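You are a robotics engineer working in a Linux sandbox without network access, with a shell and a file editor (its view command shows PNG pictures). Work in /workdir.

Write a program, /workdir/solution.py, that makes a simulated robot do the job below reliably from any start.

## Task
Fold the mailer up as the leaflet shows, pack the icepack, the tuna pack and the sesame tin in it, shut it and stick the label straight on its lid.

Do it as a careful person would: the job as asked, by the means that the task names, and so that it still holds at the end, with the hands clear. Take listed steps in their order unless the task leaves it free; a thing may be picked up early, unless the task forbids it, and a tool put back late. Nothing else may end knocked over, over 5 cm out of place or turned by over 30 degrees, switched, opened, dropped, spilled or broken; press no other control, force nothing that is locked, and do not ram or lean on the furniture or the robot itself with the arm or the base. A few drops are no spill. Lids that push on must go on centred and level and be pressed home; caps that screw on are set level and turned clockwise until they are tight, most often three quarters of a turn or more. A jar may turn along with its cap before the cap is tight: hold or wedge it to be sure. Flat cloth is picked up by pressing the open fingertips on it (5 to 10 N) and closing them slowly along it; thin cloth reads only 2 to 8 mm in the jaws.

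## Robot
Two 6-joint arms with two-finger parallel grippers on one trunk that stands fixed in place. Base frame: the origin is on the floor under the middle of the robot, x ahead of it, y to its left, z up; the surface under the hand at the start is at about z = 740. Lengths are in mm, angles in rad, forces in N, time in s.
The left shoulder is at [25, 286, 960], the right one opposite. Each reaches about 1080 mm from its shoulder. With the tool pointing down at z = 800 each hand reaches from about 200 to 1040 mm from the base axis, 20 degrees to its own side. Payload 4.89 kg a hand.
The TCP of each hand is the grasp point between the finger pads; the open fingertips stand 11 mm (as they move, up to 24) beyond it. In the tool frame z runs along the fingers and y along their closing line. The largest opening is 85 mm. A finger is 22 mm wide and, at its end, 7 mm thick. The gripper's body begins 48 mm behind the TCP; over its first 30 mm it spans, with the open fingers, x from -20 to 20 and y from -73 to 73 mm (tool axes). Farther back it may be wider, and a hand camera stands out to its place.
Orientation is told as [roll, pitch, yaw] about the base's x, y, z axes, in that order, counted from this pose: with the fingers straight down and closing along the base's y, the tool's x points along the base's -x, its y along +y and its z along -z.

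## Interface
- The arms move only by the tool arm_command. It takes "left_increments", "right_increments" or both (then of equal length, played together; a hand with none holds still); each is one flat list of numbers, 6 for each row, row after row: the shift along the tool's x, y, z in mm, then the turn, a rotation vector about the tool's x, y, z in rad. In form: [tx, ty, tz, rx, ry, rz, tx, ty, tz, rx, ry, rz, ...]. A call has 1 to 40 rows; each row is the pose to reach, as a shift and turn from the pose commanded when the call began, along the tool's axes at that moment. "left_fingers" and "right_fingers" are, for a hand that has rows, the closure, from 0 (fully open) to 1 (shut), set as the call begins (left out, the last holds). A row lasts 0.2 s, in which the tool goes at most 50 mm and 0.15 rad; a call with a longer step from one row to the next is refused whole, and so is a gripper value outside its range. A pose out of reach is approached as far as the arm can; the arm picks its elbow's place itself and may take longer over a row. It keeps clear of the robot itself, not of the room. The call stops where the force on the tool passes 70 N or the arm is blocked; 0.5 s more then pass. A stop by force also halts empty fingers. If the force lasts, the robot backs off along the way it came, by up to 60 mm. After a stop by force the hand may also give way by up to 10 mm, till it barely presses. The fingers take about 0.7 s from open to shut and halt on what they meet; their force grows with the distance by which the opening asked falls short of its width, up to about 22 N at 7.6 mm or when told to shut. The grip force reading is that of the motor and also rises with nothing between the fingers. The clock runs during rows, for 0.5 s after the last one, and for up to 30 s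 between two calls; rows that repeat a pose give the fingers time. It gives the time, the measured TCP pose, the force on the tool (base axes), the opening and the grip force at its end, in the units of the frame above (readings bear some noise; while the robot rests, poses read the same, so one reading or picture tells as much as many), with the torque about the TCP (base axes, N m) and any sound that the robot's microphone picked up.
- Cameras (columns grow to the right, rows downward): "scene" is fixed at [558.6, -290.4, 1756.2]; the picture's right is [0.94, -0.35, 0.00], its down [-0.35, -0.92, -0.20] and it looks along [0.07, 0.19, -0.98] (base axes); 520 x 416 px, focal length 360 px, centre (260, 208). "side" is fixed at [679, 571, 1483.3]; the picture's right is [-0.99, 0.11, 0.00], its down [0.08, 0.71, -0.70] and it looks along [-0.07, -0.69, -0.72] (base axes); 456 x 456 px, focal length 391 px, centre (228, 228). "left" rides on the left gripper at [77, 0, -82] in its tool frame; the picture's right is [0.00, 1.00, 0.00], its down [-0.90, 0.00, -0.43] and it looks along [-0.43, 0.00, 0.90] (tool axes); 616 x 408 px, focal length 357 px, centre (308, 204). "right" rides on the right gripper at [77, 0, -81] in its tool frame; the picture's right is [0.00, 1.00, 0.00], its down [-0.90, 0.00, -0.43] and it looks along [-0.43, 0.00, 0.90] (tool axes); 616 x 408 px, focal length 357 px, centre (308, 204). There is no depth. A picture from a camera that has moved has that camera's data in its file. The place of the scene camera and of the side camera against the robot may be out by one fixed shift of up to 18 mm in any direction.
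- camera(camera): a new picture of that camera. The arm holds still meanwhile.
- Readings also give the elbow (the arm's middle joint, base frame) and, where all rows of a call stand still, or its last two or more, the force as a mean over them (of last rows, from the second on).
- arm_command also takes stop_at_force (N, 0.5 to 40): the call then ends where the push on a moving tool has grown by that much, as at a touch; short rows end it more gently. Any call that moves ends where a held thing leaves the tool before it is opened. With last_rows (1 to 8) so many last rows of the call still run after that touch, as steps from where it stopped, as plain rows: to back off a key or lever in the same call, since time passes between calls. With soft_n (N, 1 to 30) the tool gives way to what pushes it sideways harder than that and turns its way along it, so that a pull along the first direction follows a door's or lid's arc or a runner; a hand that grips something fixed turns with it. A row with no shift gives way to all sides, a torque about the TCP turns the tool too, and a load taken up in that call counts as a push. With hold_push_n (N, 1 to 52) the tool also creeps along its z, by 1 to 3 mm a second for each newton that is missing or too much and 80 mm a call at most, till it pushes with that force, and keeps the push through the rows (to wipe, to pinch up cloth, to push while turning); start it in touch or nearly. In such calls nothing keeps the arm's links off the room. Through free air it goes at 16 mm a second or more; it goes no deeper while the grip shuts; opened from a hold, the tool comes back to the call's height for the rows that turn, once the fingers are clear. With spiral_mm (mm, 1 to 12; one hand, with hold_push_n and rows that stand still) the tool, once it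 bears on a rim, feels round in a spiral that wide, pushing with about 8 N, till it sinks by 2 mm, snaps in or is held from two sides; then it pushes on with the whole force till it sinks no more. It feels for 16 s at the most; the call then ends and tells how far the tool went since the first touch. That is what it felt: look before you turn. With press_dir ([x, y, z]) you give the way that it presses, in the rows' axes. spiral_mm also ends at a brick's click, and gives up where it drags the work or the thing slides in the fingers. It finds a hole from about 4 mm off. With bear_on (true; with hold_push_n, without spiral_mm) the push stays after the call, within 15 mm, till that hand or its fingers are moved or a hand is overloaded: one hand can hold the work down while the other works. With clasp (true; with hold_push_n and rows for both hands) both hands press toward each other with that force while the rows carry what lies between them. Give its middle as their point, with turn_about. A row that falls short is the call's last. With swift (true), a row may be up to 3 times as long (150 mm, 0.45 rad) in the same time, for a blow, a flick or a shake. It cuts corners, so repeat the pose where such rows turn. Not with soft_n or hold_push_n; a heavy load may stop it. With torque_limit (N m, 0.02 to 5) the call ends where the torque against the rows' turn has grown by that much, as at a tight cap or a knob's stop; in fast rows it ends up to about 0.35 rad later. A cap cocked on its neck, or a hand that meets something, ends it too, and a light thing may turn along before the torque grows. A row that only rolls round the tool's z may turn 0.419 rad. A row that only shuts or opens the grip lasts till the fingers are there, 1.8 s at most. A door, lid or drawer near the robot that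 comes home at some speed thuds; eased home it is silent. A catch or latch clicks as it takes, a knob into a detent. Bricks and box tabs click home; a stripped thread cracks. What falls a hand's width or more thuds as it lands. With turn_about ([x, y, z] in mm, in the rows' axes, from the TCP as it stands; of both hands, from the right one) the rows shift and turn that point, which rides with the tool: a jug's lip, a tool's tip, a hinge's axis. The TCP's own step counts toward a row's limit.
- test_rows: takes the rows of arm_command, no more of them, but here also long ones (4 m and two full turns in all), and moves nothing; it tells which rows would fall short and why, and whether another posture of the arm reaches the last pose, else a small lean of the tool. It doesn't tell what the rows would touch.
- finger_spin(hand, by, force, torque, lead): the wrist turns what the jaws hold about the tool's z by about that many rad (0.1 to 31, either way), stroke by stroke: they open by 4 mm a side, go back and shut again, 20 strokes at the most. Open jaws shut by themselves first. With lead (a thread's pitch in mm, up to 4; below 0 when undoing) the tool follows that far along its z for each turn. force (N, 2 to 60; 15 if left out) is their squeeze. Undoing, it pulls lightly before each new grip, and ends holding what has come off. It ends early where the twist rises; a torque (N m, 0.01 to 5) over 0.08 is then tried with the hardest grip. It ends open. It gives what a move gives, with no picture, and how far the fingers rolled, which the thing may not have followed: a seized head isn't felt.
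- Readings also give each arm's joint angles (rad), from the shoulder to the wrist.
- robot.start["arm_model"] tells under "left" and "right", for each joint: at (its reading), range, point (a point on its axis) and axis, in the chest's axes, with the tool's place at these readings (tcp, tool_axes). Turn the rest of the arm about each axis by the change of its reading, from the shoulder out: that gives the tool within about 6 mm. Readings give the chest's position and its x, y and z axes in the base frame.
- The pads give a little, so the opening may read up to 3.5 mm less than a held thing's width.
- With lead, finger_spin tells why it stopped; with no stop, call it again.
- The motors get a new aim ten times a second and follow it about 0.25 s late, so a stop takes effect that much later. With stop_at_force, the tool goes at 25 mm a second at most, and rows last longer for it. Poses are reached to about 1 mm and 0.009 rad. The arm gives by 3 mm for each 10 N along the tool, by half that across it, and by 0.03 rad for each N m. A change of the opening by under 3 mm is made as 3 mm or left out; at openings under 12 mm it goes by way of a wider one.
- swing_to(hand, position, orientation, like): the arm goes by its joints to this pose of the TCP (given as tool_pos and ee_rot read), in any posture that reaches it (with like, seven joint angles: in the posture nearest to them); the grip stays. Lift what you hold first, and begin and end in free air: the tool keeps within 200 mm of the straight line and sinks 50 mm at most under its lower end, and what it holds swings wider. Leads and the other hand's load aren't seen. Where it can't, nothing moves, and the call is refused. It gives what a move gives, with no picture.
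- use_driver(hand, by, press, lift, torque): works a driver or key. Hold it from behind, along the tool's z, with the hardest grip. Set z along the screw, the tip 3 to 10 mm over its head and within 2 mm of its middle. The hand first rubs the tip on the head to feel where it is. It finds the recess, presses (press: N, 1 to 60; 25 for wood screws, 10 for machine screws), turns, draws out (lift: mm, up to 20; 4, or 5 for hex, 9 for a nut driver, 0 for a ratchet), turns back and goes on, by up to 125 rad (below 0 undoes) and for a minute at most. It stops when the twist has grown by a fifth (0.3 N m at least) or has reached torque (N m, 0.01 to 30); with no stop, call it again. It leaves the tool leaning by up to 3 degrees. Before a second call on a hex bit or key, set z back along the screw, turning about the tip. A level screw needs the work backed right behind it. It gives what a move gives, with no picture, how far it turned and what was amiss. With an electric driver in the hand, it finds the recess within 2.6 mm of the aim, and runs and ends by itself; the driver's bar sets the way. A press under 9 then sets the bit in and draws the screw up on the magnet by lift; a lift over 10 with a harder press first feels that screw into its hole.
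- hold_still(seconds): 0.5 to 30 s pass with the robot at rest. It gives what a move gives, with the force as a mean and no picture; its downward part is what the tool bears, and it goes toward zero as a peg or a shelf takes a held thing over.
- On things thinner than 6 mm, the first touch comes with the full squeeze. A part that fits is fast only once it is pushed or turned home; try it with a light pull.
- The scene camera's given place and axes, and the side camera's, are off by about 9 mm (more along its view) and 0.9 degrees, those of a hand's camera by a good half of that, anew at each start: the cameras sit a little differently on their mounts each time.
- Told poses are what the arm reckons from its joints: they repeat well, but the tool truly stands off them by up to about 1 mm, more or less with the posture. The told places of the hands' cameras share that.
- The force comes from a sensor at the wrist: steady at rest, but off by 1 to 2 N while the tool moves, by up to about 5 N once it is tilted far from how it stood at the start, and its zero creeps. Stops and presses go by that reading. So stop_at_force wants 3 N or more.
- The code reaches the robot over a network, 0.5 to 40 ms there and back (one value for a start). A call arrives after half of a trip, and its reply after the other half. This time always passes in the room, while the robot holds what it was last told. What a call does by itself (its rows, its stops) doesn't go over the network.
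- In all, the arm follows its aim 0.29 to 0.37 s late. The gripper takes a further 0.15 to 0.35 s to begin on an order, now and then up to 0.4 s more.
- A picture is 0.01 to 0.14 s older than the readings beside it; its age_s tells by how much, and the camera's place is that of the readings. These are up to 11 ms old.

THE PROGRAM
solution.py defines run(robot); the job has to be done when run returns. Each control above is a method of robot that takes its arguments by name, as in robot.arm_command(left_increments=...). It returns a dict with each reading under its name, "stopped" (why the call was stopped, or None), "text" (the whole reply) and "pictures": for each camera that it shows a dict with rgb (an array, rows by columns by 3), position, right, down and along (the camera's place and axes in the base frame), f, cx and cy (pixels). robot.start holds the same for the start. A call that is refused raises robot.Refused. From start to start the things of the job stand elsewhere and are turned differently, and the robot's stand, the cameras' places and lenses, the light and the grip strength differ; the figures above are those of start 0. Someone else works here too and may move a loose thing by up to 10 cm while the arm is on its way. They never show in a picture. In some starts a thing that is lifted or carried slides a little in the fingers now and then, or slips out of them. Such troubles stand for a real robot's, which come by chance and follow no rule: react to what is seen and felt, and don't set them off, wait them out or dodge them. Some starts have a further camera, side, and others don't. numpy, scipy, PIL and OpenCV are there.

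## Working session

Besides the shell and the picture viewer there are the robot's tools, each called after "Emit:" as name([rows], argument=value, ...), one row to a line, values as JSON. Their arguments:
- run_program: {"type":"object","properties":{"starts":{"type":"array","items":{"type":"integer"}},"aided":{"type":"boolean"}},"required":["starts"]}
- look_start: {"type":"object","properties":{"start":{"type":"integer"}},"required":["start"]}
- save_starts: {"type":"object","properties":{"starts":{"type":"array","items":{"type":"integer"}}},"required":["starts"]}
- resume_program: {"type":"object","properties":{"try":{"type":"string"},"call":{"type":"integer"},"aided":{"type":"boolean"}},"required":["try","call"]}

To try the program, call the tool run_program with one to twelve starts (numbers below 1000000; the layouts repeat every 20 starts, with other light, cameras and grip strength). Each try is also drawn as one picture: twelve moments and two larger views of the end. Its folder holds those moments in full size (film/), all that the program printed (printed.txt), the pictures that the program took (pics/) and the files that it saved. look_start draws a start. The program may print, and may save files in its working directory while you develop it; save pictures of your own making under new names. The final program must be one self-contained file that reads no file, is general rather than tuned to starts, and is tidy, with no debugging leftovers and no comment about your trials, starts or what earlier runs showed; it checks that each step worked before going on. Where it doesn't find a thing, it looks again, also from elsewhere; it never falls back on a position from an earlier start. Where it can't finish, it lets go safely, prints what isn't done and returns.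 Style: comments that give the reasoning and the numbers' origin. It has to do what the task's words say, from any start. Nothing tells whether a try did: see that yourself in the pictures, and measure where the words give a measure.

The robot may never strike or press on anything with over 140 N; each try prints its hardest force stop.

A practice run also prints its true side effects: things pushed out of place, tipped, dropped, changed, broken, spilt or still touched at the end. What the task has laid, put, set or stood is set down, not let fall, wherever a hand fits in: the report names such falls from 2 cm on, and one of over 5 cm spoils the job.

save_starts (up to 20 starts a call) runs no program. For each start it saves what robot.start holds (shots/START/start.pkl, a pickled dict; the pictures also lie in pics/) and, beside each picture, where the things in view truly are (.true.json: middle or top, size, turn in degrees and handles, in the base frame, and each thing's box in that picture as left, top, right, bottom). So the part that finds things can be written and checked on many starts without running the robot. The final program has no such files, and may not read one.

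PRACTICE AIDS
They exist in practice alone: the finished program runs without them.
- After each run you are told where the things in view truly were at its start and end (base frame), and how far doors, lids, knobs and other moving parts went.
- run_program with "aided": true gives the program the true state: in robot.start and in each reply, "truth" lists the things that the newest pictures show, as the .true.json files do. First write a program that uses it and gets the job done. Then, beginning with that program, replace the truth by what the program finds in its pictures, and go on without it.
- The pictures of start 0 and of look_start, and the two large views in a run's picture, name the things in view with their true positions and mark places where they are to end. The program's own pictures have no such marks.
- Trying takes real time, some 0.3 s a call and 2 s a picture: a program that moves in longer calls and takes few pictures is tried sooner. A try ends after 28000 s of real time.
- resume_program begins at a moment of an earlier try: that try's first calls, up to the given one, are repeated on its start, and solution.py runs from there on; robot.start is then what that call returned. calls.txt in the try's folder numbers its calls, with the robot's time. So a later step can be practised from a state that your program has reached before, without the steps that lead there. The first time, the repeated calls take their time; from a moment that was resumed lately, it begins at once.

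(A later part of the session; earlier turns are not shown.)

```bash
cd /workdir && cat src/10_base.py src/20_model.py && cat src/60_job.py
```

```text
"""Fold a roll-end mailer from its flat blank, pack it, shut it and label it.

Lengths are in mm, angles in degrees and forces in N. Most poses are given in the mailer's
frame: the origin is on the table under the middle of its floor, x points toward the lid,
y to the left and z up. One hand works while the other holds the mailer. Every fold is
written for a worker on the -y side; the other side's fold is its mirror image.
"""
import re
from collections import namedtuple
from contextlib import suppress
from functools import partial
from itertools import product

import cv2
import numpy as np
from scipy.spatial.transform import Rotation

TABLE = 740.0
EX, EY, UP = np.eye(3)


class Setback(Exception):
    """A step did not have its effect."""


# ---------------------------------------------------------------- geometry

def vec(*values):
    return np.array(values, float)


def unit(v):
    return np.asarray(v, float) / np.linalg.norm(v)


def sin(angle):
    return np.sin(np.radians(angle))


def cos(angle):
    return np.cos(np.radians(angle))


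def turn(axis, angle):
    return Rotation.from_rotvec(np.radians(angle) * np.asarray(axis, float)).as_matrix()


def wrap(angle, period=360):
    return (angle + period / 2) % period - period / 2


def steps(first, last, size):
    """Values from first to last, both included, at most size apart."""
    return np.linspace(first, last, max(int(np.ceil(abs(last - first) / size)), 1) + 1)


class Place(namedtuple("Place", "x y yaw")):
    """Where a thing stands on the table, in the base frame."""

    @property
    def origin(self):
        return vec(self.x, self.y, TABLE)

    @property
    def axes(self):
        return turn(UP, self.yaw)

    def to_base(self, points):
        return np.asarray(points, float) @ self.axes.T + self.origin

    def from_base(self, points):
        return (np.asarray(points, float) - self.origin) @ self.axes

    def distance(self, other, radius=100):
        """About how far a point at that radius lies from its counterpart at the other place."""
        swing = np.radians(abs(wrap(self.yaw - other.yaw))) * radius
        return np.hypot(self.x - other.x, self.y - other.y) + swing


# ---------------------------------------------------------------- the mailer

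CARD = 3.0
Panel = namedtuple("Panel", "parent hinge axis outline")


def blank_panels():
    """The blank as measured from above: each panel's parent, crease and flat outline."""
    def both_halves(half):
        return half + [(x, -y) for x, y in reversed(half)]

    panels = {
        "floor": Panel(None, (0, 0), EX, both_halves([(-51.5, 88.5), (51.5, 88.5)])),
        "front": Panel("floor", (-51.5, 0), EY, both_halves([
            (-111, 0), (-112.5, 5.5), (-116.5, 9.5), (-122, 11), (-122, 85), (-51.5, 85)])),
        "back": Panel("floor", (51.5, 0), -EY, both_halves([(51.5, 85), (121.5, 85)])),
        "lid": Panel("back", (121.5, 0), -EY, both_halves([(121.5, 79), (221.5, 79)])),
        "tuck": Panel("lid", (221.5, 0), -EY, both_halves([
            (221.5, 73.3), (265, 73.3), (272.7, 71.5), (279, 67), (283.5, 60.7), (285.5, 53)])),
    }
    ear = [(55, 85), (120, 85), (118.6, 109.5), (104.2, 133.8), (58.5, 133.8), (55, 130)]
    beside = {
        "front ear": ("front", 85, [(-x, y) for x, y in ear]),
        "back ear": ("back", 85, ear),
        "outer": ("floor", 88.5, [(-53.2, 88.5), (53.2, 88.5), (53.2, 159.5), (-53.2, 159.5)]),
        "top": ("{} outer", 158, [(-49.3, 158), (49.3, 158), (49.3, 165), (-49.3, 165)]),
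        "inner": ("{} top", 165, [(-49.3, 165), (49.3, 165), (46.3, 234.5), (-46.3, 234.5)]),
        "wing": ("lid", 79, [(123, 79), (129.5, 97.5), (135.3, 108), (141, 116), (155, 130), (167, 139),
                             (194, 139), (215, 79)]),
    }
    for side, sign in (("left", 1), ("right", -1)):
        for name, (parent, y, outline) in beside.items():
            panels[f"{side} {name}"] = Panel(parent.format(side), (0, sign * y), sign * EX,
                                             [(x, sign * y) for x, y in outline])
    return panels


PANELS = blank_panels()
CREASES = [name for name, panel in PANELS.items() if panel.parent]


def panel_frames(folds):
    """For these crease angles, each panel's rotation and shift from its flat position."""
    frames = {"floor": (np.eye(3), np.zeros(3))}
    for name in CREASES:
        panel = PANELS[name]
        axes, shift = frames[panel.parent]
        hinge, fold = vec(*panel.hinge, CARD / 2), turn(panel.axis, folds.get(name, 0))
        frames[name] = axes @ fold, shift + axes @ (hinge - fold @ hinge)
    return frames


def rim_points(outline, spacing):
    """Points along an outline, clear of its corners, and the outward normal at each."""
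    corners = np.array(outline, float)
    sense = np.sign(cv2.contourArea(corners.astype(np.float32), oriented=True))
    points, normals = [], []
    for a, b in zip(corners, np.roll(corners, -1, axis=0)):
        count = int(np.linalg.norm(b - a) / spacing)
        for i in range(count):
            points.append((*(a + (b - a) * (i + 0.5) / count), 0))
            normals.append(sense * np.cross((*unit(b - a), 0), UP))
    return np.reshape(points, (-1, 3)), np.reshape(normals, (-1, 3))


def face_points(outline, spacing):
    """A grid of points inside an outline."""
    corners = np.array(outline, np.float32)
    (x0, y0), (x1, y1) = corners.min(0) + 3, corners.max(0) - 3
    return np.array([(x, y, CARD / 2) for x in steps(x0, x1, spacing) for y in steps(y0, y1, spacing)
                     if cv2.pointPolygonTest(corners, (float(x), float(y)), False) > 0])


RIMS = {name: rim_points(panel.outline, 7) for name, panel in PANELS.items()}
FACES = {name: face_points(panel.outline, 25) for name, panel in PANELS.items()}


class Mailer(namedtuple("Mailer", "place folds tilt", defaults=[(0, 0, 0)])):
    """The mailer's place, its crease angles, and the rise, roll and pitch of its floor."""

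    def frames(self):
        """Each panel's rotation and shift from the flat blank's coordinates to the base frame."""
        rise, roll, pitch = self.tilt
        axes = self.place.axes @ turn(EX, roll) @ turn(EY, pitch)
        origin = self.place.origin + UP * rise
        return {name: (axes @ a, origin + axes @ t) for name, (a, t) in panel_frames(self.folds).items()}

    def folded(self, folds):
        return self._replace(folds={**self.folds, **folds})

    def points(self):
        """Points all over the card, in the mailer's frame."""
        return np.vstack([FACES[name] @ axes.T + shift for name, (axes, shift) in panel_frames(self.folds).items()])


# ---------------------------------------------------------------- the job

class Crease(namedtuple("Crease", "hinge flat")):
    """A point on a level crease, and the direction in which its panel lies when flat."""

    def along(self, angle):
        return self.flat * cos(angle) + UP * sin(angle)

    def inward(self, angle):
        return UP * cos(angle) - self.flat * sin(angle)

    def point(self, angle, radius, outside=0.0, y=0.0):
        """On the panel at that angle, or that far outside of its middle plane."""
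        return self.hinge + self.along(angle) * radius - self.inward(angle) * outside + EY * y

    def angle(self, point):
        return np.degrees(np.arctan2((point - self.hinge) @ UP, (point - self.hinge) @ self.flat))


# These follow from the blank's outline, with each crease in the middle of the 3 mm card.
BACK = Crease(vec(51.5, 0, 1.5), EX)
FRONT = Crease(vec(-51.5, 0, 1.5), -EX)
SIDE_TOP = Crease(vec(-8, -83, 72), -EY)
LID_HINGE = vec(51.5, 0, 71)
LID_TOP = 72.5
# High enough for a good to pass over the others in their tray.
CARRYING_HEIGHT = 50
# The leaflet's view from above has the label 20 mm to the right of the lid's middle.
LABEL_Y = -20
# The fingers take 7 mm of the label's edge, and dip so steeply that the gripper clears the table.
LABEL_DIP, LABEL_BITE = 40, 7
LABEL_GRIP = pointing((cos(LABEL_DIP), 0, -sin(LABEL_DIP)), EY)
# The middle and the half width of a square that holds all that the arms can reach.
WHOLE_TABLE = Place(700, 0, 0), 620
OTHER = {"left": "right", "right": "left"}


def with_lid(angle, pose):
    """A pose given about the hinge of the upright lid, turned with the lid to that angle."""
    return shifted(swung(pose, np.zeros(3), -EY, angle), LID_HINGE)


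def require(condition, complaint):
    if not condition:
        raise Setback(complaint)


class Job:
    """The steps, each of which begins and ends with both hands up where their cameras see the mailer.

    A crease yields from about 16 degrees on and then springs back by a third of the rest, so
    every panel is bent well past the angle at which it is to stay.
    """

    def __init__(self, robot):
        self.arms = Arms(robot)
        self.mailer = self.room = self.label = None
        self.goods, self.carrying, self.latched = {}, False, set()
        self.worker, self.holder = self.arms.hands["right"], self.arms.hands["left"]

    # ------------------------------------------------------------ looking

    def take_sides(self, side):
        """Make that side's hand the worker, and work in the mailer's frame."""
        self.worker, self.holder = self.arms.hands[side], self.arms.hands[OTHER[side]]
        self.arms.frame = Frame(self.mailer.place, 1 if side == "right" else -1)

    def lookout(self, hand):
        """Beside the mailer and above the upright lid, with all of it in the picture."""
        return camera_at((-130, -210 if hand is self.worker else 210, 370), (40, 0, 50))

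    def stand_by(self, *hands):
        hands = hands or (self.worker, self.holder)
        self.take_sides(self.worker.side)
        go = partial(self.arms.move, {hand: [self.lookout(hand)] for hand in hands}, dict.fromkeys(hands, 0), dwell=1)
        try:
            go()
        except Setback:
            # After a stop or a push the tracked command can be wrong; a second go starts from the readings.
            for hand in hands:
                hand.relax()
            go()

    def look_over_table(self, x):
        """Four pictures from high up that cover the table within the arms' reach."""
        self.arms.frame = Frame(Place(0, 0, 0), 1)
        hands, views = self.arms.hands.values(), []
        for ys in ((420, -100), (180, -340)):
            self.arms.move({hand: [camera_at((x, y, 540), (x + 120, y, 0))] for hand, y in zip(hands, ys)},
                           {hand: 0 for hand in hands}, dwell=1)
            views += [hand.view() for hand in hands]
        return views

    def map_table(self, views):
        """Find the blank, the goods, the label and the free room between them."""
        # The blank is sought, turned any way, within 300 mm of where both arms reach best.
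        rough = search_mailer(views, Mailer(Place(630, 0, 0), {}), 300, 180)
        self.mailer, support = fit_mailer(views, search_mailer(views, rough, 24, 12))
        require(support > 80, "the blank was not found")
        self.goods = {good: find_good(views, good, TRAY_FLOOR + GOOD_HEIGHT) for good in GOODS}
        self.label = search_label(views, *WHOLE_TABLE)
        self.room = Room(views, self.mailer, self.goods, self.label)

    def survey(self):
        """Map the table, from farther out too if something is missing; returns the pictures."""
        views = self.look_over_table(480)
        with suppress(Setback):
            self.map_table(views)
            if all(self.goods.values()):
                return views
        views += self.look_over_table(580)
        self.map_table(views)
        return views

    def loose_creases(self, mailer, expected=()):
        """How far each bent crease may be from its angle; at rest, they shift as their neighbours are folded."""
        return {name: 8 if name in expected else 5 for name, angle in mailer.folds.items()
                if name not in self.latched and (angle or name in expected)}

    def locate(self, views, expected):
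        """The mailer that suits the pictures best, and whether it truly suits them."""
        guess, free = self.mailer.folded(expected), [name for name in CREASES if name not in self.latched]
        best = np.inf, guess
        # Ever wider searches: as expected, with these creases elsewhere, moved, both, and with any crease elsewhere.
        for search in (lambda: guess, lambda: search_folds(views, best[1], expected),
                       lambda: search_mailer(views, guess, 140, 36),
                       lambda: search_folds(views, search_mailer(views, self.mailer, 140, 36), expected),
                       lambda: search_folds(views, best[1], free)):
            start = search()
            loose = self.loose_creases(start, expected)
            mailer, support = fit_mailer(views, start, loose)
            # A panel that is seen edge-on can be drawn to its neighbour's edge, which the silhouette shows up.
            for name in loose:
                mailer = min(mailer, mailer.folded({name: start.folds.get(name, 0)}), key=partial(mismatch, views))
            misfit = mismatch(views, mailer)
            if support > 40 and misfit < best[0]:
                best = misfit, mailer
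            # A true fit leaves under 1 % of the silhouette amiss.
            if best[0] < 0.008:
                break
        return best[1], best[0] < 0.03

    def look(self, expected=None, hands=None):
        """Update the mailer from the lookouts; expected holds the creases that were just worked on."""
        hands = hands or (self.worker, self.holder)
        for attempt in range(3):
            self.stand_by(*hands)
            views = [hand.view() for hand in hands] if attempt < 2 else self.look_over_table(480)
            mailer, seen = self.locate(views, expected or {})
            moved = mailer.place.distance(self.mailer.place)
            self.mailer = mailer
            self.take_sides(self.worker.side)
            if seen and moved < 40 and attempt < 2:
                return
        self.stand_by(*hands)
        self.mailer, seen = self.locate([hand.view() for hand in hands], expected or {})
        self.take_sides(self.worker.side)
        require(seen, "the mailer doesn't look as it should")

    def check_unmoved(self, slack=7):
        """Just before a hand lands: is the mailer still where it was seen?"""
        mailer, support = fit_mailer([self.worker.view()], self.mailer, self.loose_creases(self.mailer))
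        require(support > 25 and mailer.place.distance(self.mailer.place) < slack, "the mailer has been moved")

    def calibrate(self):
        """Find how each camera sits on its mount, from the flat blank seen in three directions."""
        views = []
        for side in self.arms.hands:
            self.take_sides(side)
            self.stand_by()
            views.append(self.worker.view())
            aside = shifted(self.lookout(self.holder), vec(0, 130, 0))
            for fingers in (vec(0.3, 1, 0), vec(0.3, -1, 0)):
                self.arms.move({self.worker: [camera_at((0, -30, 330), (30, 0, 0), fingers)], self.holder: [aside]},
< truncated lines 349-412 >
...for hand, sign in sides.items()}

        self.arms.move(over(260), dict.fromkeys(sides, 0), dwell=1)
        self.check_unmoved(25)
        self.arms.move(over(30, 8, 1))
        # 3 mm of give make 9 N.
        self.arms.move(over(-3), dwell=1)
        way = self.room.way(self.mailer.place, end, footprint(self.mailer))
        self.arms.move({hand: self.riding(hand.aim, way) for hand in sides}, step=12, dwell=1)
        self.mailer = self.mailer._replace(place=end)
        self.take_sides(self.worker.side)
        self.arms.move(over(10, 260))

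    def make_room(self, sweep):
        """Slide the blank to where the worker has room for this sweep."""
        for _ in range(3):
            end = self.place_for(sweep)
            if end == self.mailer.place:
                return
            self.slide(end)
            self.look()

    def first_place(self):
        """The side from which to raise the walls, and a place that suits the ears too."""
        ears = [EARS_SWEEP, mirrored(EARS_SWEEP, -1)]
        plans = {side: self.room.best_place([mirrored(WALL_SWEEP, mirror)] + ears, self.mailer.place)
                 for side, mirror in (("right", 1), ("left", -1))}
        side = max(plans, key=lambda name: plans[name][1])
        return side, plans[side][0]

    def prepare(self):
        """Bring the blank within both hands' reach, and calibrate the cameras on it."""
        for _ in range(6):
            try:
                views = self.survey()
                _, place = self.first_place()
                self.take_sides("left" if self.mailer.place.y > 0 else "right")
                if place.distance(self.mailer.place) > 30:
                    self.slide(place)
                else:
                    self.calibrate()
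                    self.map_table(views)
                    return
            except Setback as setback:
                trouble = setback
                self.back_off()
            else:
                trouble = "the blank didn't slide"
        raise Setback(trouble)

    # ------------------------------------------------------------ folding

    def lift_by_edge(self, crease, y, radius, inward, camera, angle, push):
        """Lift a flat panel by the friction of one pad on its cut edge, so far that it stays ajar.

        The tool leans outward, so that the other finger clears the card. The fingertip drags on the
        table as it closes in; any higher, its rounded end would ride up over the edge.
        """
        worker, gap = self.worker, 46
        start = crease.point(0, radius, CARD / 2, y) - inward * 7
        axes = pointing(inward * sin(5) - UP * cos(5), camera)
        pad = pad_end(axes, gap, -inward)
        for _ in range(4):
            worker.move(*(tip_at(start + UP * z, axes, pad) for z in (110, 40, 6)), gap=gap, step=30, dwell=1)
            worker.move(tip_at(start - UP * 2, axes, pad), step=1.5, stop_at_force=3)
            worker.shift(inward * 7.5 - UP * 0.3, step=2)
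            for _ in range(2):
                worker.push(push, inward, dwell=5)
            held = True
            angles = np.linspace(0, angle, 4)
            for low, high in zip(angles, angles[1:]):
                origin = worker.point(pad) - crease.along(low) * radius
                path = [tip_at(origin + crease.along(a) * radius, axes, pad) for a in np.linspace(low, high, 5)[1:]]
                towards = turn(np.cross(crease.flat, UP), (low + high) / 2) @ inward
                worker.push(push, towards, *path, step=10)
                # With nothing to push against, the hand creeps on toward the crease.
                held = (worker.pose.position - path[-1].position) @ towards < 5
                if not held:
                    break
            worker.shift(crease.along(high) * 16, step=8, dwell=1)
            if held:
                return pad
        raise Setback("the edge slipped off the finger")

    def fold_back_wall(self):
        """Back wall, lid and tuck flap rise as one; the crease nearest to the floor takes the bend."""
        worker = self.worker
        self.make_room(WALL_SWEEP)
        self.hold_down(-10, 156)
        if self.mailer.folds.get("back", 0) < 9:
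            # The wing's slanting rear edge is the nearest one behind the wall. With more than about
            # 6 N on it the lid's crease would buckle.
            self.lift_by_edge(BACK, -102, 155.5, unit((-0.945, 0.326, 0)), vec(0.326, 0.945, 0), 51, 5.5)
            worker.shift((30, -40, 10), gap=0)
        else:
            worker.move(tip_at((150, -200, 200), lean(0, -20, vec(-1, 1, 0))))

        def axes(a):
            return lean(np.interp(a, (40, 90, 125, 150), (0, 15, 12, 0)), np.interp(a, (50, 110), (-50, -20)), EY)

        def under(a):
            return tip_at(BACK.point(a, 195, 14, np.interp(a, (40, 90), (-58, -50))), axes(a))

        def push(a, radius=195, y=-50):
            return touching(BACK.point(a, radius, CARD / 2, y), axes(a), BACK.inward(max(a, 90)))

        def on_wall(a):
            # From 137 degrees on, the wall's ears meet the side panels and the arm gives way by 8 mm.
            return shifted(push(a, 58, 20), -UP * np.interp(a, (137, 146), (0, 8)))

        worker.move(*(tip_at(point, axes(0)) for point in ((246, -105, 100), (246, -95, 13), (246, -58, 13))), step=25)
        worker.move(*map(under, range(12, 86, 6)), *map(push, range(90, 121, 6)), step=25, dwell=1)
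        slide = [push(120, 150, -30), push(120, 80, 10), on_wall(120)]
        worker.move(*slide, step=20, dwell=1)
        worker.move(*map(on_wall, steps(124, 160, 3)), step=6)
        # The wall sinks on by some 4 degrees a second as its ears slide aside. From 156 it springs back
        # to upright, and only then are its ears low enough for the side walls to close over them.
        for _ in range(10):
            reached = BACK.angle(worker.point(foremost(axes(150), BACK.inward(150))))
            if reached > 153.5:
                break
            worker.move(on_wall(160 if reached < 149 else 157), step=6)
        worker.move(*map(on_wall, range(154, 120, -6)), *reversed(slide), *map(push, range(120, 79, -8)),
                    push(80, y=-130), step=20)
        worker.move(tip_at((40, -190, 240), lean(0, -20, vec(-1, 1, 0))))
        self.lift_holder()

    def fold_front_wall(self):
        """Raise the wall while the floor is held right behind it, then bend it over from outside."""
        worker = self.worker
        self.make_room(WALL_SWEEP)
        if self.mailer.folds.get("front", 0) < 40:
            self.hold_down(0, 66)
            pad = self.lift_by_edge(FRONT, 30, 70.5, EX, -EY, 39, 12)

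            def lift(a, radius=56, y=0):
                axes = lean(np.interp(a, (50, 85), (-30, -5)), 0, -EY)
                return tip_at(FRONT.point(a, radius, CARD / 2, y), axes, pad)

            # The outer finger goes under the wall, which rises between the two.
            below = [tip_at((x, 30, z), lift(0).axes, pad) for x, z in ((-135, 30), (-133, 5), (-112, 5))]
            rise = [lift(a, np.interp(a, (10, 40), (60, 56)), np.interp(a, (30, 80), (30, 0)))
                    for a in steps(10, 108, 7)]
            worker.move(*below, *rise, *map(lift, steps(101, 52, 7)), lift(52, 100), step=12, dwell=1)
            self.lift_holder()
        self.hold_down(10, 156)

        def over(a, ahead=0.0):
            axes = lean(np.interp(a, (60, 100, 150), (-45, -30, -25)), 0, -EY)
            give = vec(ahead, 0, -np.interp(a, (137, 146), (0, 8)))
            return touching(FRONT.point(a, 57, CARD / 2, 20) + give, axes, FRONT.inward(max(a, 70)))

        worker.move(shifted(over(35), vec(-40, 0, 40)), shifted(over(35), -EX * 25), over(35), gap=0, dwell=1)
        ahead = 0.0
        for low, high in ((35, 136), (136, 141), (141, 146), (146, 150), (150, 154)):
            worker.move(*(over(a, ahead) for a in steps(low, high, 5)[1:]), step=8, dwell=2)
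            # The sprung arm would shove the blank along; give way to that push.
            ahead += 0.2 * (worker.force[0] + 2) - 0.8 * (high > 140)
        worker.move(*map(over, range(148, 70, -6)), step=10, dwell=1)
        worker.shift((-30, 0, 60))
        self.lift_holder()

    def fold_ears(self):
        """Push the two ears on the worker's side round until they nearly lie on their walls."""
        worker = self.worker
        self.make_room(EARS_SWEEP)
        self.hold_down(0, 156, 35)
        for sign, wall in ((1, "back"), (-1, "front")):
            def push(a):
                radius, height, slant = (np.interp(a, (60, 100), ends) for ends in ((42, 34), (22, 15), (-60, -55)))
                along, outside = vec(-sign * sin(a), -cos(a), 0), vec(sign * cos(a), -sin(a), 0)
                axes = lean(sign * np.interp(a, (0, 90, 160), (25, 0, -10)), slant)
                contact = foremost(axes, -outside)
                pose = tip_at(vec(sign * 52.5, -85, 0) + along * radius + outside * CARD / 2, axes, contact)
                return shifted(pose, UP * (height - pose.position[2] - 22 * axes[2, 2]))

            start = min(self.mailer.folds.get(f"{worker.side} {wall} ear", 0), -15) - 25
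            behind = push(start)
            worker.move(shifted(behind, vec(-0.4 * behind.position[0], -90, 70)), shifted(behind, vec(0, -45, 10)),
                        behind, gap=0)
            worker.move(*map(push, steps(start + 10, 162, 10)), step=12, dwell=3)
            worker.move(*map(push, steps(152, 70, 10)), step=12, dwell=1)
            worker.shift((0, -50, 30))
        if all(self.mailer.folds.get(f"{self.holder.side} {ear}", 0) > 60 for ear in ("front ear", "back ear")):
            self.right_back_wall()
        self.lift_holder()

    def right_back_wall(self):
        """Folding its ears has opened the back wall by a few degrees; a push on the tuck flap restores it."""
        def push(a):
            return touching(BACK.point(a, 205, CARD / 2, -35), lean(12, -20), -EX)

        self.worker.move(shifted(push(68), vec(-90, -150, 40)), shifted(push(68), vec(0, -80, 50)),
                         *map(push, range(68, 105, 6)), dwell=1)
        self.worker.move(*map(push, range(98, 79, -6)), step=15)
        self.worker.shift((0, -130, 30))

    def raise_side_wall(self, inner_finger):
        """Lift the flat side panel with one finger, and carry its inner wall over the top."""
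        worker, holder, level = self.worker, self.holder, self.holder.aim
        outer = Crease(vec(SIDE_TOP.hinge[0], -88.5, 1.5), -EY)

        def rolled(a):
            # About the floor's far edge, which lifts the side panel enough for a finger to go under.
            return swung(level, vec(0, 88.5, 0), -EX, a)

        def low(y, z):
            return tip_at((outer.hinge[0], y, z), lean(0, -50))

        def under(a, gap=0):
            axes = lean(np.interp(a, (30, 80), (0, -8)), np.interp(a, (25, 70), (-50, -15)))
            return tip_at(outer.point(a, 122, 14 if gap else 8), axes, pad_end(axes, gap, EY))

        worker.move(low(-275, 60), gap=0)
        self.arms.move({holder: [rolled(4), rolled(8)], worker: [low(-260, 30), low(-255, 10)]}, step=12, dwell=1)
        worker.move(low(-212, 10), step=15)
        angles = range(10, 65, 6)
        self.arms.move({worker: [under(a) for a in angles],
                        holder: [rolled(np.interp(a, (10, 40), (8, 0))) for a in angles]}, step=15, dwell=1)
        # The fingers open while the inner one keeps the panel up; the other comes to stand outside of the wall.
        worker.move(under(64), under(64, FULL_GAP), gap=FULL_GAP, step=30, dwell=2)
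        worker.move(*(under(a, FULL_GAP) for a in (72, 81, 90)),
                    *(inner_finger(SIDE_TOP.point(a, 53, np.interp(a, (100, 170), (14, 2))), FULL_GAP, -15)
                      for a in range(100, 191, 10)), step=20, dwell=1)

    def fold_side_wall(self):
        """Raise the outer wall, roll the inner one over the ears, and push its tab into the slot."""
        worker, x = self.worker, SIDE_TOP.hinge[0]

        def inner_finger(point, gap, slant):
            axes = lean(-8, slant)
            return tip_at(point, axes, pad_end(axes, gap, EY))

        def close_in(point, slant):
            # The outer finger stays against the upright outer wall.
            gap = (point[1] + 90.5) / cos(slant)
            worker.move(inner_finger(point, gap, slant), gap=gap, step=4, dwell=1)

        self.pinch_front_wall(SIDE_WALL_SWEEP)
        if self.mailer.folds.get(f"{worker.side} outer", 0) < 12:
            self.raise_side_wall(inner_finger)
        else:
            # A wall that has sprung open again is curled. The outer finger goes under it and pushes it up.
            worker.move(*(inner_finger((x, y, z), FULL_GAP, -50) for y, z in ((-170, 140), (-150, 80), (-100, 85))),
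                        inner_finger((x, -33, 105), FULL_GAP, -45), gap=FULL_GAP, step=20, dwell=1)
            for z, slant in ((85, -35), (65, -22)):
                close_in(vec(x, -33, z), slant)
        for a, radius in ((205, 54), (220, 55), (235, 55), (250, 54), (262, 54)):
            close_in(SIDE_TOP.point(a, radius, CARD / 2) + (0, 1.5, -1), np.interp(a, (190, 250), (-15, 0)))
        self.arms.clicked = False
        for _ in range(2):
            worker.move(inner_finger((x, -80, 18), 10, 0), gap=0, dwell=4)
            require(7 < worker.gap < 17, "the side wall isn't in the fingers")
            # The pads drag the inner wall down as they slip; the tab goes home at 30 to 45 N.
            worker.shift(-UP * 28, step=3.5, dwell=2)
            worker.move(worker.pose, step=5)
            if self.arms.clicked:
                break
            worker.grip(16, dwell=2)
            worker.move(inner_finger((x, -77, 20), 16, 0), step=4)
        worker.grip(30, dwell=3)
        require(self.arms.clicked, "the side wall's tab didn't click home")
        worker.move(tip_at((x, -84, 95), lean(-8, 0)))
        seat = [touching((0, -84, z), lean(-5, 0)) for z in (84, 76, 73, 70, 67)]
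        worker.move(seat[0], gap=0, dwell=3)
        worker.move(*seat[1:], step=3, dwell=2)
        worker.shift(UP * 30, step=10)
        self.release_front_wall()

    def bend_lid_back(self):
        """The upright lid would be in the gripper's way; bent to 75 degrees it stays at about 35."""
        def push(a, away=CARD / 2):
            axes, face = lean(np.interp(a, (-75, 0), (-10, -35)), -15, -EY), turn(-EY, a)
            return touching(LID_HINGE + face @ (-away, -20, 88), axes, face @ EX)

        self.pinch_front_wall(PACKING_SWEEP)
        self.worker.move(shifted(push(0, 25), vec(-20, -60, 0)), push(0, 25), gap=0)
        self.worker.move(*map(push, steps(0, -75, 7.5)), step=15, dwell=1)
        self.worker.move(*map(push, steps(-67.5, -15, 7.5)), step=15, dwell=1)
        self.worker.shift((-30, -60, 20))
        self.release_front_wall()
```

```bash
cd /workdir && cat dev/build && ls dev tmp runs | head -120 && cat dev/sim.py
```

```text
#!/bin/bash
# build [truth|dev|final] [extra file]
cd /workdir
case $1 in
 final) cat src/*.py > solution.py;;
 truth) (cat src/*.py dev/tail.py; echo "TRUST_TRUTH = True"; [ -n "$2" ] && cat $2) > solution.py;;
 *) (cat src/*.py dev/tail.py; echo "TRUST_TRUTH = False"; [ -n "$2" ] && cat $2) > solution.py;;
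esac
python3 -c "import runpy; runpy.run_path('solution.py'); print('loads')"
dev:
__pycache__
build
e1.py
e10.py
e11.py
e12.py
e13.py
e14.py
e15.py
e2.py
e3.py
e4.py
e5.py
e6.py
e7.py
e8.py
e9.py
ed.py
fake.py
g.py
kin.py
last
lib0.py
lib1.py
lib2.py
lib3.py
map_swept.py
mk
mont.py
mounts
off.py
ortho.py
ortho_all.py
rec.py
s1.py
s2.py
s3.py
s4.py
s5.py
s6.py
s7.py
sim.py
sum
t5.py
t6.py
t7.py
tail.py
v1.py
v2.py
v3.py
v4.py
v5.py
x1.py
x2.py
x3.py
x4.py

runs:
002_start1
003_start0
004_start0
005_start0
006_start0
007_start0
008_start0
009_start0
010_start0
011_start0
012_start0
013_start0
014_start0
015_start0
016_start3
017_start3
018_start3
019_start3
020_start3
021_start3
022_start3
023_start3
024_start3
025_start3
026_start3
027_start3
028_start3
029_start3
030_start3
031_start3
032_start3
033_start3
034_start3
035_start3
036_start3
037_start3
038_start3
039_start3
040_start3
041_start18
041_start23
041_start38
041_start43
042_start18
042_start23
042_start38
042_start43
043_start43
044_start43
045_start43
046_start43
047_start43
048_start43
049_start43
050_start43
051_start100
051_start102
051_start104
051_start106
051_start108
051_start112
"""Offline: the final code on the MuJoCo stand-in, perception replaced."""
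import sys,glob; sys.path.insert(0,'/workdir/dev')
exec(''.join(open(f).read() for f in sorted(glob.glob('/workdir/src/*.py'))))
SHORT={'mailer front wall':'FW','mailer back wall':'BW','mailer lid':'LID','mailer tuck flap':'TUCK'}
MINE={'front':'FW','back':'BW','lid':'LID','tuck':'TUCK'}
for s_,c_ in (('left','L'),('right','R')):
    for n_,m_,k_ in (('front ear','front ear','fe'),('back ear','back ear','be'),('outer wall','outer','out'),('wall top','top','top'),('inner wall','inner','in'),('lid wing','wing','wing')):
        SHORT[f'mailer {s_} {n_}']=c_+k_; MINE[f'{s_} {m_}']=c_+k_
from fake import Fake
import fake as F
np.set_printoptions(suppress=True,linewidth=200,precision=1)
def require(c,m): pass
Hand.view=lambda s:None
_grip=Hand.grip
Hand.grip=lambda s,gap,dwell=4:_grip(s,gap or 3,dwell)
class NoRoom:
    def best_place(s,sw,now): return now,0
    def way(s,a,b,sw): return [b]
class SimJob(Job):
    def check_unmoved(s,*a): pass
    def lift_by_edge(s,c,*a):
        pad=super().lift_by_edge(c,*a); s.arms.robot.put(**({'BW':10} if c is BACK else {'FW':15})); return pad
    def look(s,expected=None,hands=None):
        s.stand_by(*(hands or ())); r=s.arms.robot
        if expected:
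            print('  got',{k:round(np.degrees(r.d.qpos[r.J.index(MINE[k])])) for k in expected})
            r.put(**{MINE[k]:v for k,v in expected.items()}); s.mailer=s.mailer.folded(expected)
            for k in expected:
                if 'inner' in k: c=MINE[k][0]; r.latch('BW','FW',*[c+k for k in('fe','be','out','top','in')]); s.mailer=s.mailer.folded({'back':89})
    def achieve(s,side,action,*a,**k):
        print('==',getattr(action,'__name__','pack'),side); s.marks.append((getattr(action,'__name__','pack'),side,len(s.arms.robot.trace)))
        k['check']=None; super().achieve(side,action,*a,**k)
    def first_place(s): return "right",s.mailer.place
    def look_at_label(s):
        s.arms.frame=Frame(s.label._replace(yaw=0),1); s.worker.move(camera_at((0,10,300),(0,0,FEEDER_HEIGHT),-EY),gap=0); s.arms.frame=Frame(s.label,1)
    def label_slip(s,v): return Pose(np.zeros(3),np.eye(3))
def fit_mailer(v,g,*a,**k): return g,999
def new(k=3,c=(530,-29),yaw=0):
    import json,pickle
    r=Fake(k,c,np.radians(yaw)); r.quiet=True; j=SimJob(r); j.marks=[]; j.mailer=Mailer(Place(*c,yaw),{}); j.room=NoRoom(); j.take_sides('right')
    T={t['name']:t for f in glob.glob(f'/workdir/shots/{k}/pics/*.true.json') for t in json.load(open(f))['things']}
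    j.goods={g:Place(*T[g.name]['centre'][:2],T[g.name]['yaw']) for g in GOODS}; j.label=Place(*T['label']['centre'][:2],T['label']['yaw']+90); j.T=T
    global find_good
    find_good=lambda v,g,t:j.goods[g]
    return r,j
exec(sys.stdin.read())
```

```bash
cd /workdir && sed -n 165,240p src/60_job.py; cat dev/tail.py; ls runs | tail -12; ls runs/064_start411 runs/064_start411/film
```

```text
    def calibrate(self):
        """Find how each camera sits on its mount, from the flat blank seen in three directions."""
        views = []
        for side in self.arms.hands:
            self.take_sides(side)
            self.stand_by()
            views.append(self.worker.view())
            aside = shifted(self.lookout(self.holder), vec(0, 130, 0))
            for fingers in (vec(0.3, 1, 0), vec(0.3, -1, 0)):
                self.arms.move({self.worker: [camera_at((0, -30, 330), (30, 0, 0), fingers)], self.holder: [aside]},
                               dwell=1)
                views.append(self.worker.view())
        self.stand_by()
        mounts = {side: hand.mount for side, hand in self.arms.hands.items()}
        self.mailer, support = fit_mailer(views, self.mailer, mounts=mounts)
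        if support < 500 or mismatch(views, self.mailer) > 0.01:
            for mount in mounts.values():
                mount[:] = 0
            raise Setback("the pictures of the blank don't agree")

    # ------------------------------------------------------------ holding and moving the mailer

    def place_for(self, sweep):
        """Where both the mailer as it is and the worker's sweep have room."""
        sweeps = [mirrored(sweep, self.arms.frame.mirror), footprint(self.mailer)]
        return self.room.best_place(sweeps, self.mailer.place)[0]

    def hold_down(self, x, y, force=45):
        """The holder presses on the flat card there, leaning out of the worker's way."""
        poses = [touching((x, y, CARD + height), lean(0, 50)) for height in (45, 15, 7, 1)]
        self.holder.move(poses[0], gap=0)
        if self.worker.aim.position[2] > 250:
            self.check_unmoved()
        self.holder.move(*poses[1:], step=30)
        self.holder.push(force, -UP, dwell=8, bear_on=True)

    def lift_holder(self):
        # The arm is sprung by 0.3 mm for each newton, which has to be given back first.
        self.holder.shift(UP * 30, step=6)

    def pinch_front_wall(self, sweep=None):
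        """The holder takes the front wall near its own end, and brings the mailer to where there is room."""
        holder, axes = self.holder, lean(0, 30, EY)
        pinch = tip_at((-51.5, 45, 48), axes, between_tips(3))
        holder.move(shifted(pinch, vec(-3, 25, 60)), gap=58)
        self.check_unmoved()
        holder.move(shifted(pinch, vec(-3, 10, 20)), pinch, step=15, dwell=1)
        holder.grip(0, dwell=5)
        require(1.5 < holder.gap < 5, "the front wall isn't in the fingers")
        if sweep:
            start, end = self.mailer.place, self.place_for(sweep)
            if end != start:
                way = self.room.way(start, end, footprint(self.mailer))
                self.arms.move({hand: self.riding(hand.aim, way) for hand in (holder, self.worker)}, step=15, dwell=1)
                self.mailer = self.mailer._replace(place=end)
                self.take_sides(self.worker.side)

    def release_front_wall(self):
        self.holder.grip(30, dwell=2)
        self.holder.shift((0, 35, 60))

    def riding(self, pose, places):
        """The path of a pose that is fixed to the mailer while this goes through those places."""
        frame = self.arms.frame
        return [frame.from_base(Frame(place, frame.mirror).to_base(pose)) for place in places]

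    def slide(self, end):
        """Each hand presses a fingertip on a side panel; rubber holds on card better than card does on wood."""
        sides = {self.worker: -1, self.holder: 1}

        def over(*heights):
            # Leaning toward the front keeps the wrists off the lid's wings, once those stand up.
            return {hand: [touching((-5 - h / 5, sign * 156, CARD + h), lean(-8, 0)) for h in heights]
                    for hand, sign in sides.items()}

        self.arms.move(over(260), dict.fromkeys(sides, 0), dwell=1)


# ================================================================ development only
import sys, pickle, traceback, time
np.set_printoptions(suppress=True, linewidth=200, precision=1)
TRUE_NAME = {"front": "front wall", "back": "back wall", "lid": "lid", "tuck": "tuck flap"}
for _s in ("left", "right"):
    for _m, _n in (("front ear", "front ear"), ("back ear", "back ear"), ("outer", "outer wall"), ("top", "wall top"), ("inner", "inner wall"), ("wing", "lid wing")):
        TRUE_NAME[f"{_s} {_m}"] = f"{_s} {_n}"
def short(n): return n if " " not in n else "".join(w[0] for w in n.split())
class Dev:
    T, calls, records, job, clock = {}, 0, [], None, 0
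class Spy:
    def __init__(s, robot): s.r, s.start, s.Refused = robot, robot.start, robot.Refused; s.note(robot.start)
    def note(s, r):
        for t in r.get("truth", []):
            old = Dev.T.get(t["name"])
            if old and t["name"] in ("mailer", "icepack", "tuna pack", "sesame tin", "label", "goods tray", "label feeder") and np.linalg.norm(np.subtract(old["centre"], t["centre"])) > 12:
                print("      moved:", t["name"], old["centre"], old["yaw"], "->", t["centre"], t["yaw"], "tilt", t["tilt"])
            Dev.T[t["name"]] = t
        Dev.clock = r.get("clock", Dev.clock)
        return r
    def camera(s, camera):
        Dev.calls += 1; r = s.note(s.r.camera(camera=camera)); r["pictures"][camera]["call"] = Dev.calls; return r
    def swing_to(s, **a):
        Dev.calls += 1; r = s.note(s.r.swing_to(**a)); print(f"   {Dev.calls} relax {a['hand']}", r.get("stopped")); return r
    def arm_command(s, **a):
        Dev.calls += 1; r = s.note(s.r.arm_command(**a)); f = sys._getframe()
        while not isinstance(f.f_locals.get("self"), Job) and f.f_code.co_name != "DEV_RUN": f = f.f_back
        o = f"   {Dev.calls} {f.f_code.co_name}:{f.f_lineno} t{r['clock']:.0f}"; j = Dev.job; keep, j.arms.readings = j.arms.readings, r
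        for h in j.arms.hands.values():
            if h.side + "_increments" in a: o += f" |{h.side[0]} {h.point().round().astype(int)} F{h.force.round().astype(int)} g{h.gap:.1f}"
        j.arms.readings = keep
        now = {t["name"]: t for t in r.get("truth", [])}
        for n, tn in TRUE_NAME.items():
            v = now.get("mailer " + tn, {}).get("now")
            if v is not None and abs(v - Dev.shown.get(n, 0)) > 2: o += f" {short(n)}={v:.0f}"; Dev.shown[n] = v
        if r["stopped"]: o += " touch" if "changed by as much" in r["stopped"] else " heldleft" if "held thing left" in r["stopped"] else " STOP " + r["stopped"][:120]
        if r.get("heard"): o += f" HEARD {r['heard']}"
        print(re.sub(r"(?<=\S) +", " ", o).replace("[ ", "[")); return r
Dev.shown = {}
def true_mailer():
    if "mailer" not in Dev.T: return None
    t = Dev.T["mailer"]
    return Mailer(Place(*t["centre"][:2], wrap(t["yaw"] + 90)), {n: Dev.T["mailer " + tn]["now"] for n, tn in TRUE_NAME.items() if "mailer " + tn in Dev.T})
_View = View.__init__
def _init(s, camera, picture, *a): _View(s, camera, picture, *a); s.call = picture.get("call")
View.__init__ = _init
def plain(m): return m and (tuple(m.place), dict(m.folds), tuple(m.tilt))
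def record(kind, views, **k):
    Dev.records.append(dict(kind=kind, views=[(v.call, v.camera, v.mount.copy()) for v in views], truth=dict(Dev.T), **k))
def compare(m):
    t = true_mailer()
    if not t: return f"{np.array(m.place)} " + " ".join(f"{short(n)}={a:.0f}" for n, a in m.folds.items())
    return f"{np.array(m.place)} err{np.subtract(m.place, t.place)} " + " ".join(f"{short(n)}={m.folds.get(n, 0):.0f}({a:.0f})" for n, a in t.folds.items() if abs(m.folds.get(n, 0) - a) > 4)
_locate = Job.locate
def locate(s, views, expected):
    record("locate", views, before=plain(s.mailer), expected=expected); t0 = time.time()
    m, seen = _locate(s, views, expected)
    print(f"  look@{views[0].call} seen={seen} misfit={mismatch(views, m):.4f} {time.time() - t0:.1f}s", compare(m))
    if TRUST_TRUTH:
        t = true_mailer()
        if m.place.distance(t.place) > 3.5: m = m._replace(place=t.place)
        m = m._replace(folds={n: t.folds.get(n, a) if abs(t.folds.get(n, a) - a) > 4 else a for n, a in m.folds.items()}); seen = True
    return m, seen
Job.locate = locate
_fit = fit_mailer
def fit_mailer(views, guess, loose=None, mounts=None):
    m, n = _fit(views, guess, loose, mounts); who = sys._getframe(1).f_code.co_name
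    if who not in ("locate", "<lambda>"):
        record(who, views, before=plain(guess)); print(f"  {who}@{views[0].call} support={n}", compare(m) if who != "check_unmoved" else f"moved {m.place.distance(guess.place):.1f}", mounts or "")
    return m, n
_good = find_good
def find_good(views, good, top):
    p = _good(views, good, top); t = Dev.T.get(good.name); record("good", views, good=good.name, top=top)
    print(f"  {good.name}@{views[0].call}", p and np.array(p), t and (t["centre"], wrap(t["yaw"], 180), t["tilt"])); return p
_label = fit_label
def fit_label(views, middle, axes, spread):
    m, a, n = _label(views, middle, axes, spread); t = Dev.T.get("label"); record("label", views, middle=middle, axes=axes, spread=spread)
    print(f"  label@{views[0].call} {m} shift{(m - middle) @ axes} yaw {np.degrees(np.arctan2(-a[0, 1], a[1, 1])):.1f} support {n:.2f}", t and (t["centre"], t["yaw"] + 90, t["tilt"])); return m, a, n
_achieve = Job.achieve
def achieve(s, side, action, *a, **k):
    print("==", getattr(action, "__name__", None) or action.args[0].name, side, "call", Dev.calls, "t", Dev.clock); _achieve(s, side, action, *a, **k)
Job.achieve = achieve
def _setback(s, *a): Exception.__init__(s, *a); print("  !! SETBACK", *a)
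Setback.__init__ = _setback
_job = Job.__init__
def _jinit(s, robot): Dev.job = s; _job(s, robot)
Job.__init__ = _jinit
_best = Room.best_place
def best_place(s, sweeps, now):
    p, m = _best(s, sweeps, now); print("  best place", np.array(p), round(m, 1), "edge", s.edge); return p, m
Room.best_place = best_place
_run = run
def run(robot):
    keep, sys.stdout = sys.stdout, open("log.txt", "w")
    try: (DEV_RUN or _run)(Spy(robot))
    except Exception: traceback.print_exc(file=sys.stdout)
    finally:
        sys.stdout.close(); sys.stdout = keep; pickle.dump(Dev.records, open("records.pkl", "wb"))
        lines = open("log.txt").read().split("\n"); print("\n".join([l for l in lines if "SETBACK" in l][:6] + lines[-2:-1])[:900])
DEV_RUN = None
def resumed(robot, side, mounts=None, place=None, folds=None):
    j = Job(robot)
    for c in ("scene",): robot.camera(c)
    t = true_mailer(); j.mailer = Mailer(Place(*place) if place else t.place, {n: a for n, a in {**t.folds, **(folds or {})}.items() if abs(a) > 5})
    for h, m in (mounts or {}).items(): j.arms.hands[h].mount[:] = m
    j.goods = {g: Place(*Dev.T[g.name]["centre"][:2], Dev.T[g.name]["yaw"]) if g.name in Dev.T else None for g in GOODS}
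    if "label" in Dev.T: j.label = Place(*Dev.T["label"]["centre"][:2], Dev.T["label"]["yaw"] + 90)
    class Still:
        def best_place(s, sweeps, now): return now, 0
    j.room = Still(); j.take_sides(side)
    for h in j.arms.hands.values(): h.loaded = np.linalg.norm(h.force) > 6
    return j
def tell(*names): print("    >>", {n: Dev.T["mailer " + TRUE_NAME[n]]["now"] for n in names})
061_start305
061_start306
061_start307
062_start301
063_start301
064_start401
064_start410
064_start411
064_start414
064_start416
064_start418
065_start411
runs/064_start411:
calls.txt
film
film.png
pics
printed.txt
solution.py

runs/064_start411/film:
00_0s.png
01_37s.png
02_76s.png
03_124s.png
04_156s.png
05_200s.png
06_251s.png
07_313s.png
08_387s.png
09_539s.png
10_670s.png
11_824s.png
```

```bash
cd /workdir && d=$(ls -d runs/*start411 | tail -1); echo $d; ls $d; sed -n 1,80p $d/log.txt | cut -c1-260; sed -n 380,395p runs/064_start411/calls.txt | cut -c1-250
```

```text
runs/065_start411
calls.txt
film
film.png
log.txt
pics
printed.txt
records.pkl
solution.py
clock: 757.3
left_tool_pos: [567.4, 63.4, 828.7]
left_ee_rot: [0.0, -0.44, -1.585]
left_contact_force: [0.6, 0.8, 0.8]
left_moment: [-0.04, 0.1, -0.04]
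left_finger_gap: 63.9
left_gripper_force: 0.0
left_joint angles: [0.225, 0.485, 0.0, 1.95, 2.534, 1.141, -1.339]
left_elbow: [251.9, 369.0, 1336.2]

true [570. -38.  -1.] used [571.  -38.3 740.9] -0.8138105282354821 {'front': 90.1, 'back': 90.1, 'lid': -34.6, 'tuck': 62.2, 'left front ear': 89.5, 'left back ear': 89.5, 'left outer': 89.7, 'left top': 80.4, 'left inner': 99.0, 'left wing': 91.6}
   2 shut_lid:1562 t760 |l [-4 92 59] F[-3 1 28] g73.2 front=90 back=90 lid=-35 tuck=62 lfe=90 lbe=90 lo=90 lt=82 li=98 lw=92
   3 shut_lid:1564 t762 |r [69 -205 186] F[1 0 1] g0.0 rw=91 heldleft
   4 shut_lid:1564 t764 |r [117 -30 120] F[0 0 1] g0.0
   5 relax right None
      moved: mailer [570.0, -45.0, 741.0] -91.0 -> [440.0, -107.0, 99.0] -139.0 tilt 88
      moved: icepack [570.0, -39.0, 751.0] 90.0 -> [370.0, -61.0, 66.0] 138.0 tilt 159
      moved: tuna pack [569.0, -43.0, 767.0] 91.0 -> [380.0, -38.0, 47.0] 134.0 tilt 157
      moved: sesame tin [572.0, -42.0, 783.0] 162.0 -> [352.0, -49.0, 30.0] 87.0 tilt 130
   6 shut_lid:1566 t769 |r [-11 -29 101] F[1 0 0] g0.0 HEARD thud
      moved: mailer [440.0, -107.0, 99.0] -139.0 -> [325.0, -322.0, 52.0] 54.0 tilt 81
      moved: icepack [370.0, -61.0, 66.0] 138.0 -> [252.0, -213.0, 17.0] 145.0 tilt 6
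      moved: tuna pack [380.0, -38.0, 47.0] 134.0 -> [277.0, -72.0, 8.0] 50.0 tilt 180
      moved: sesame tin [352.0, -49.0, 30.0] 87.0 -> [349.0, -100.0, 8.0] 150.0 tilt 180
   7 shut_lid:1567 t771 |r [57 -29 156] F[0 0 0] g0.0 HEARD thud, thud
   8 shut_lid:1568 t775 |r [-33 0 182] F[1 0 0] g85.2
   9 shut_lid:1569 t776 |r [-48 -1 129] F[1 0 0] g85.2
   10 shut_lid:1571 t778 |r [-38 0 129] F[0 0 0] g72.0
   11 shut_lid:1571 t779 |r [-29 0 127] F[0 0 0] g62.1
   12 shut_lid:1574 t780 |r [-24 -1 117] F[1 0 0] g56.1
   13 shut_lid:1574 t782 |r [-17 0 113] F[0 1 0] g49.2
   14 shut_lid:1574 t783 |r [-11 0 111] F[0 0 0] g41.1
   15 shut_lid:1575 t786 |r [-22 0 91] F[0 -1 1] g41.1
   16 shut_lid:1578 t787 |r [-36 0 96] F[0 1 0] g60.0
   17 shut_lid:1578 t789 |r [-51 0 93] F[1 0 0] g85.2
   18 shut_lid:1579 t791 |r [-62 0 62] F[0 0 0] g85.2
   19 shut_lid:1582 t792 |r [-62 0 60] F[1 0 0] g85.2
   20 shut_lid:1582 t793 |r [-62 0 57] F[1 0 0] g85.2
   21 shut_lid:1582 t795 |r [-62 0 56] F[1 0 1] g85.2
   22 shut_lid:1583 t797 |r [-62 0 116] F[1 0 -1] g85.2
   23 lift_holder:1039 t798 |l [-5 92 61] F[1 1 0] g63.9
380 745.2 s arm_command
381 746.8 s arm_command
382 747.8 s arm_command
383 751.2 s arm_command
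384 751.2 s camera
385 751.3 s camera
386 754.7 s arm_command
387 754.7 s camera
388 756.1 s arm_command
389 757.3 s arm_command
390 759.7 s arm_command
391 761.6 s arm_command
392 763.9 s arm_command
393 764.7 s swing_to
394 768.7 s arm_command
395 771.1 s arm_command
```

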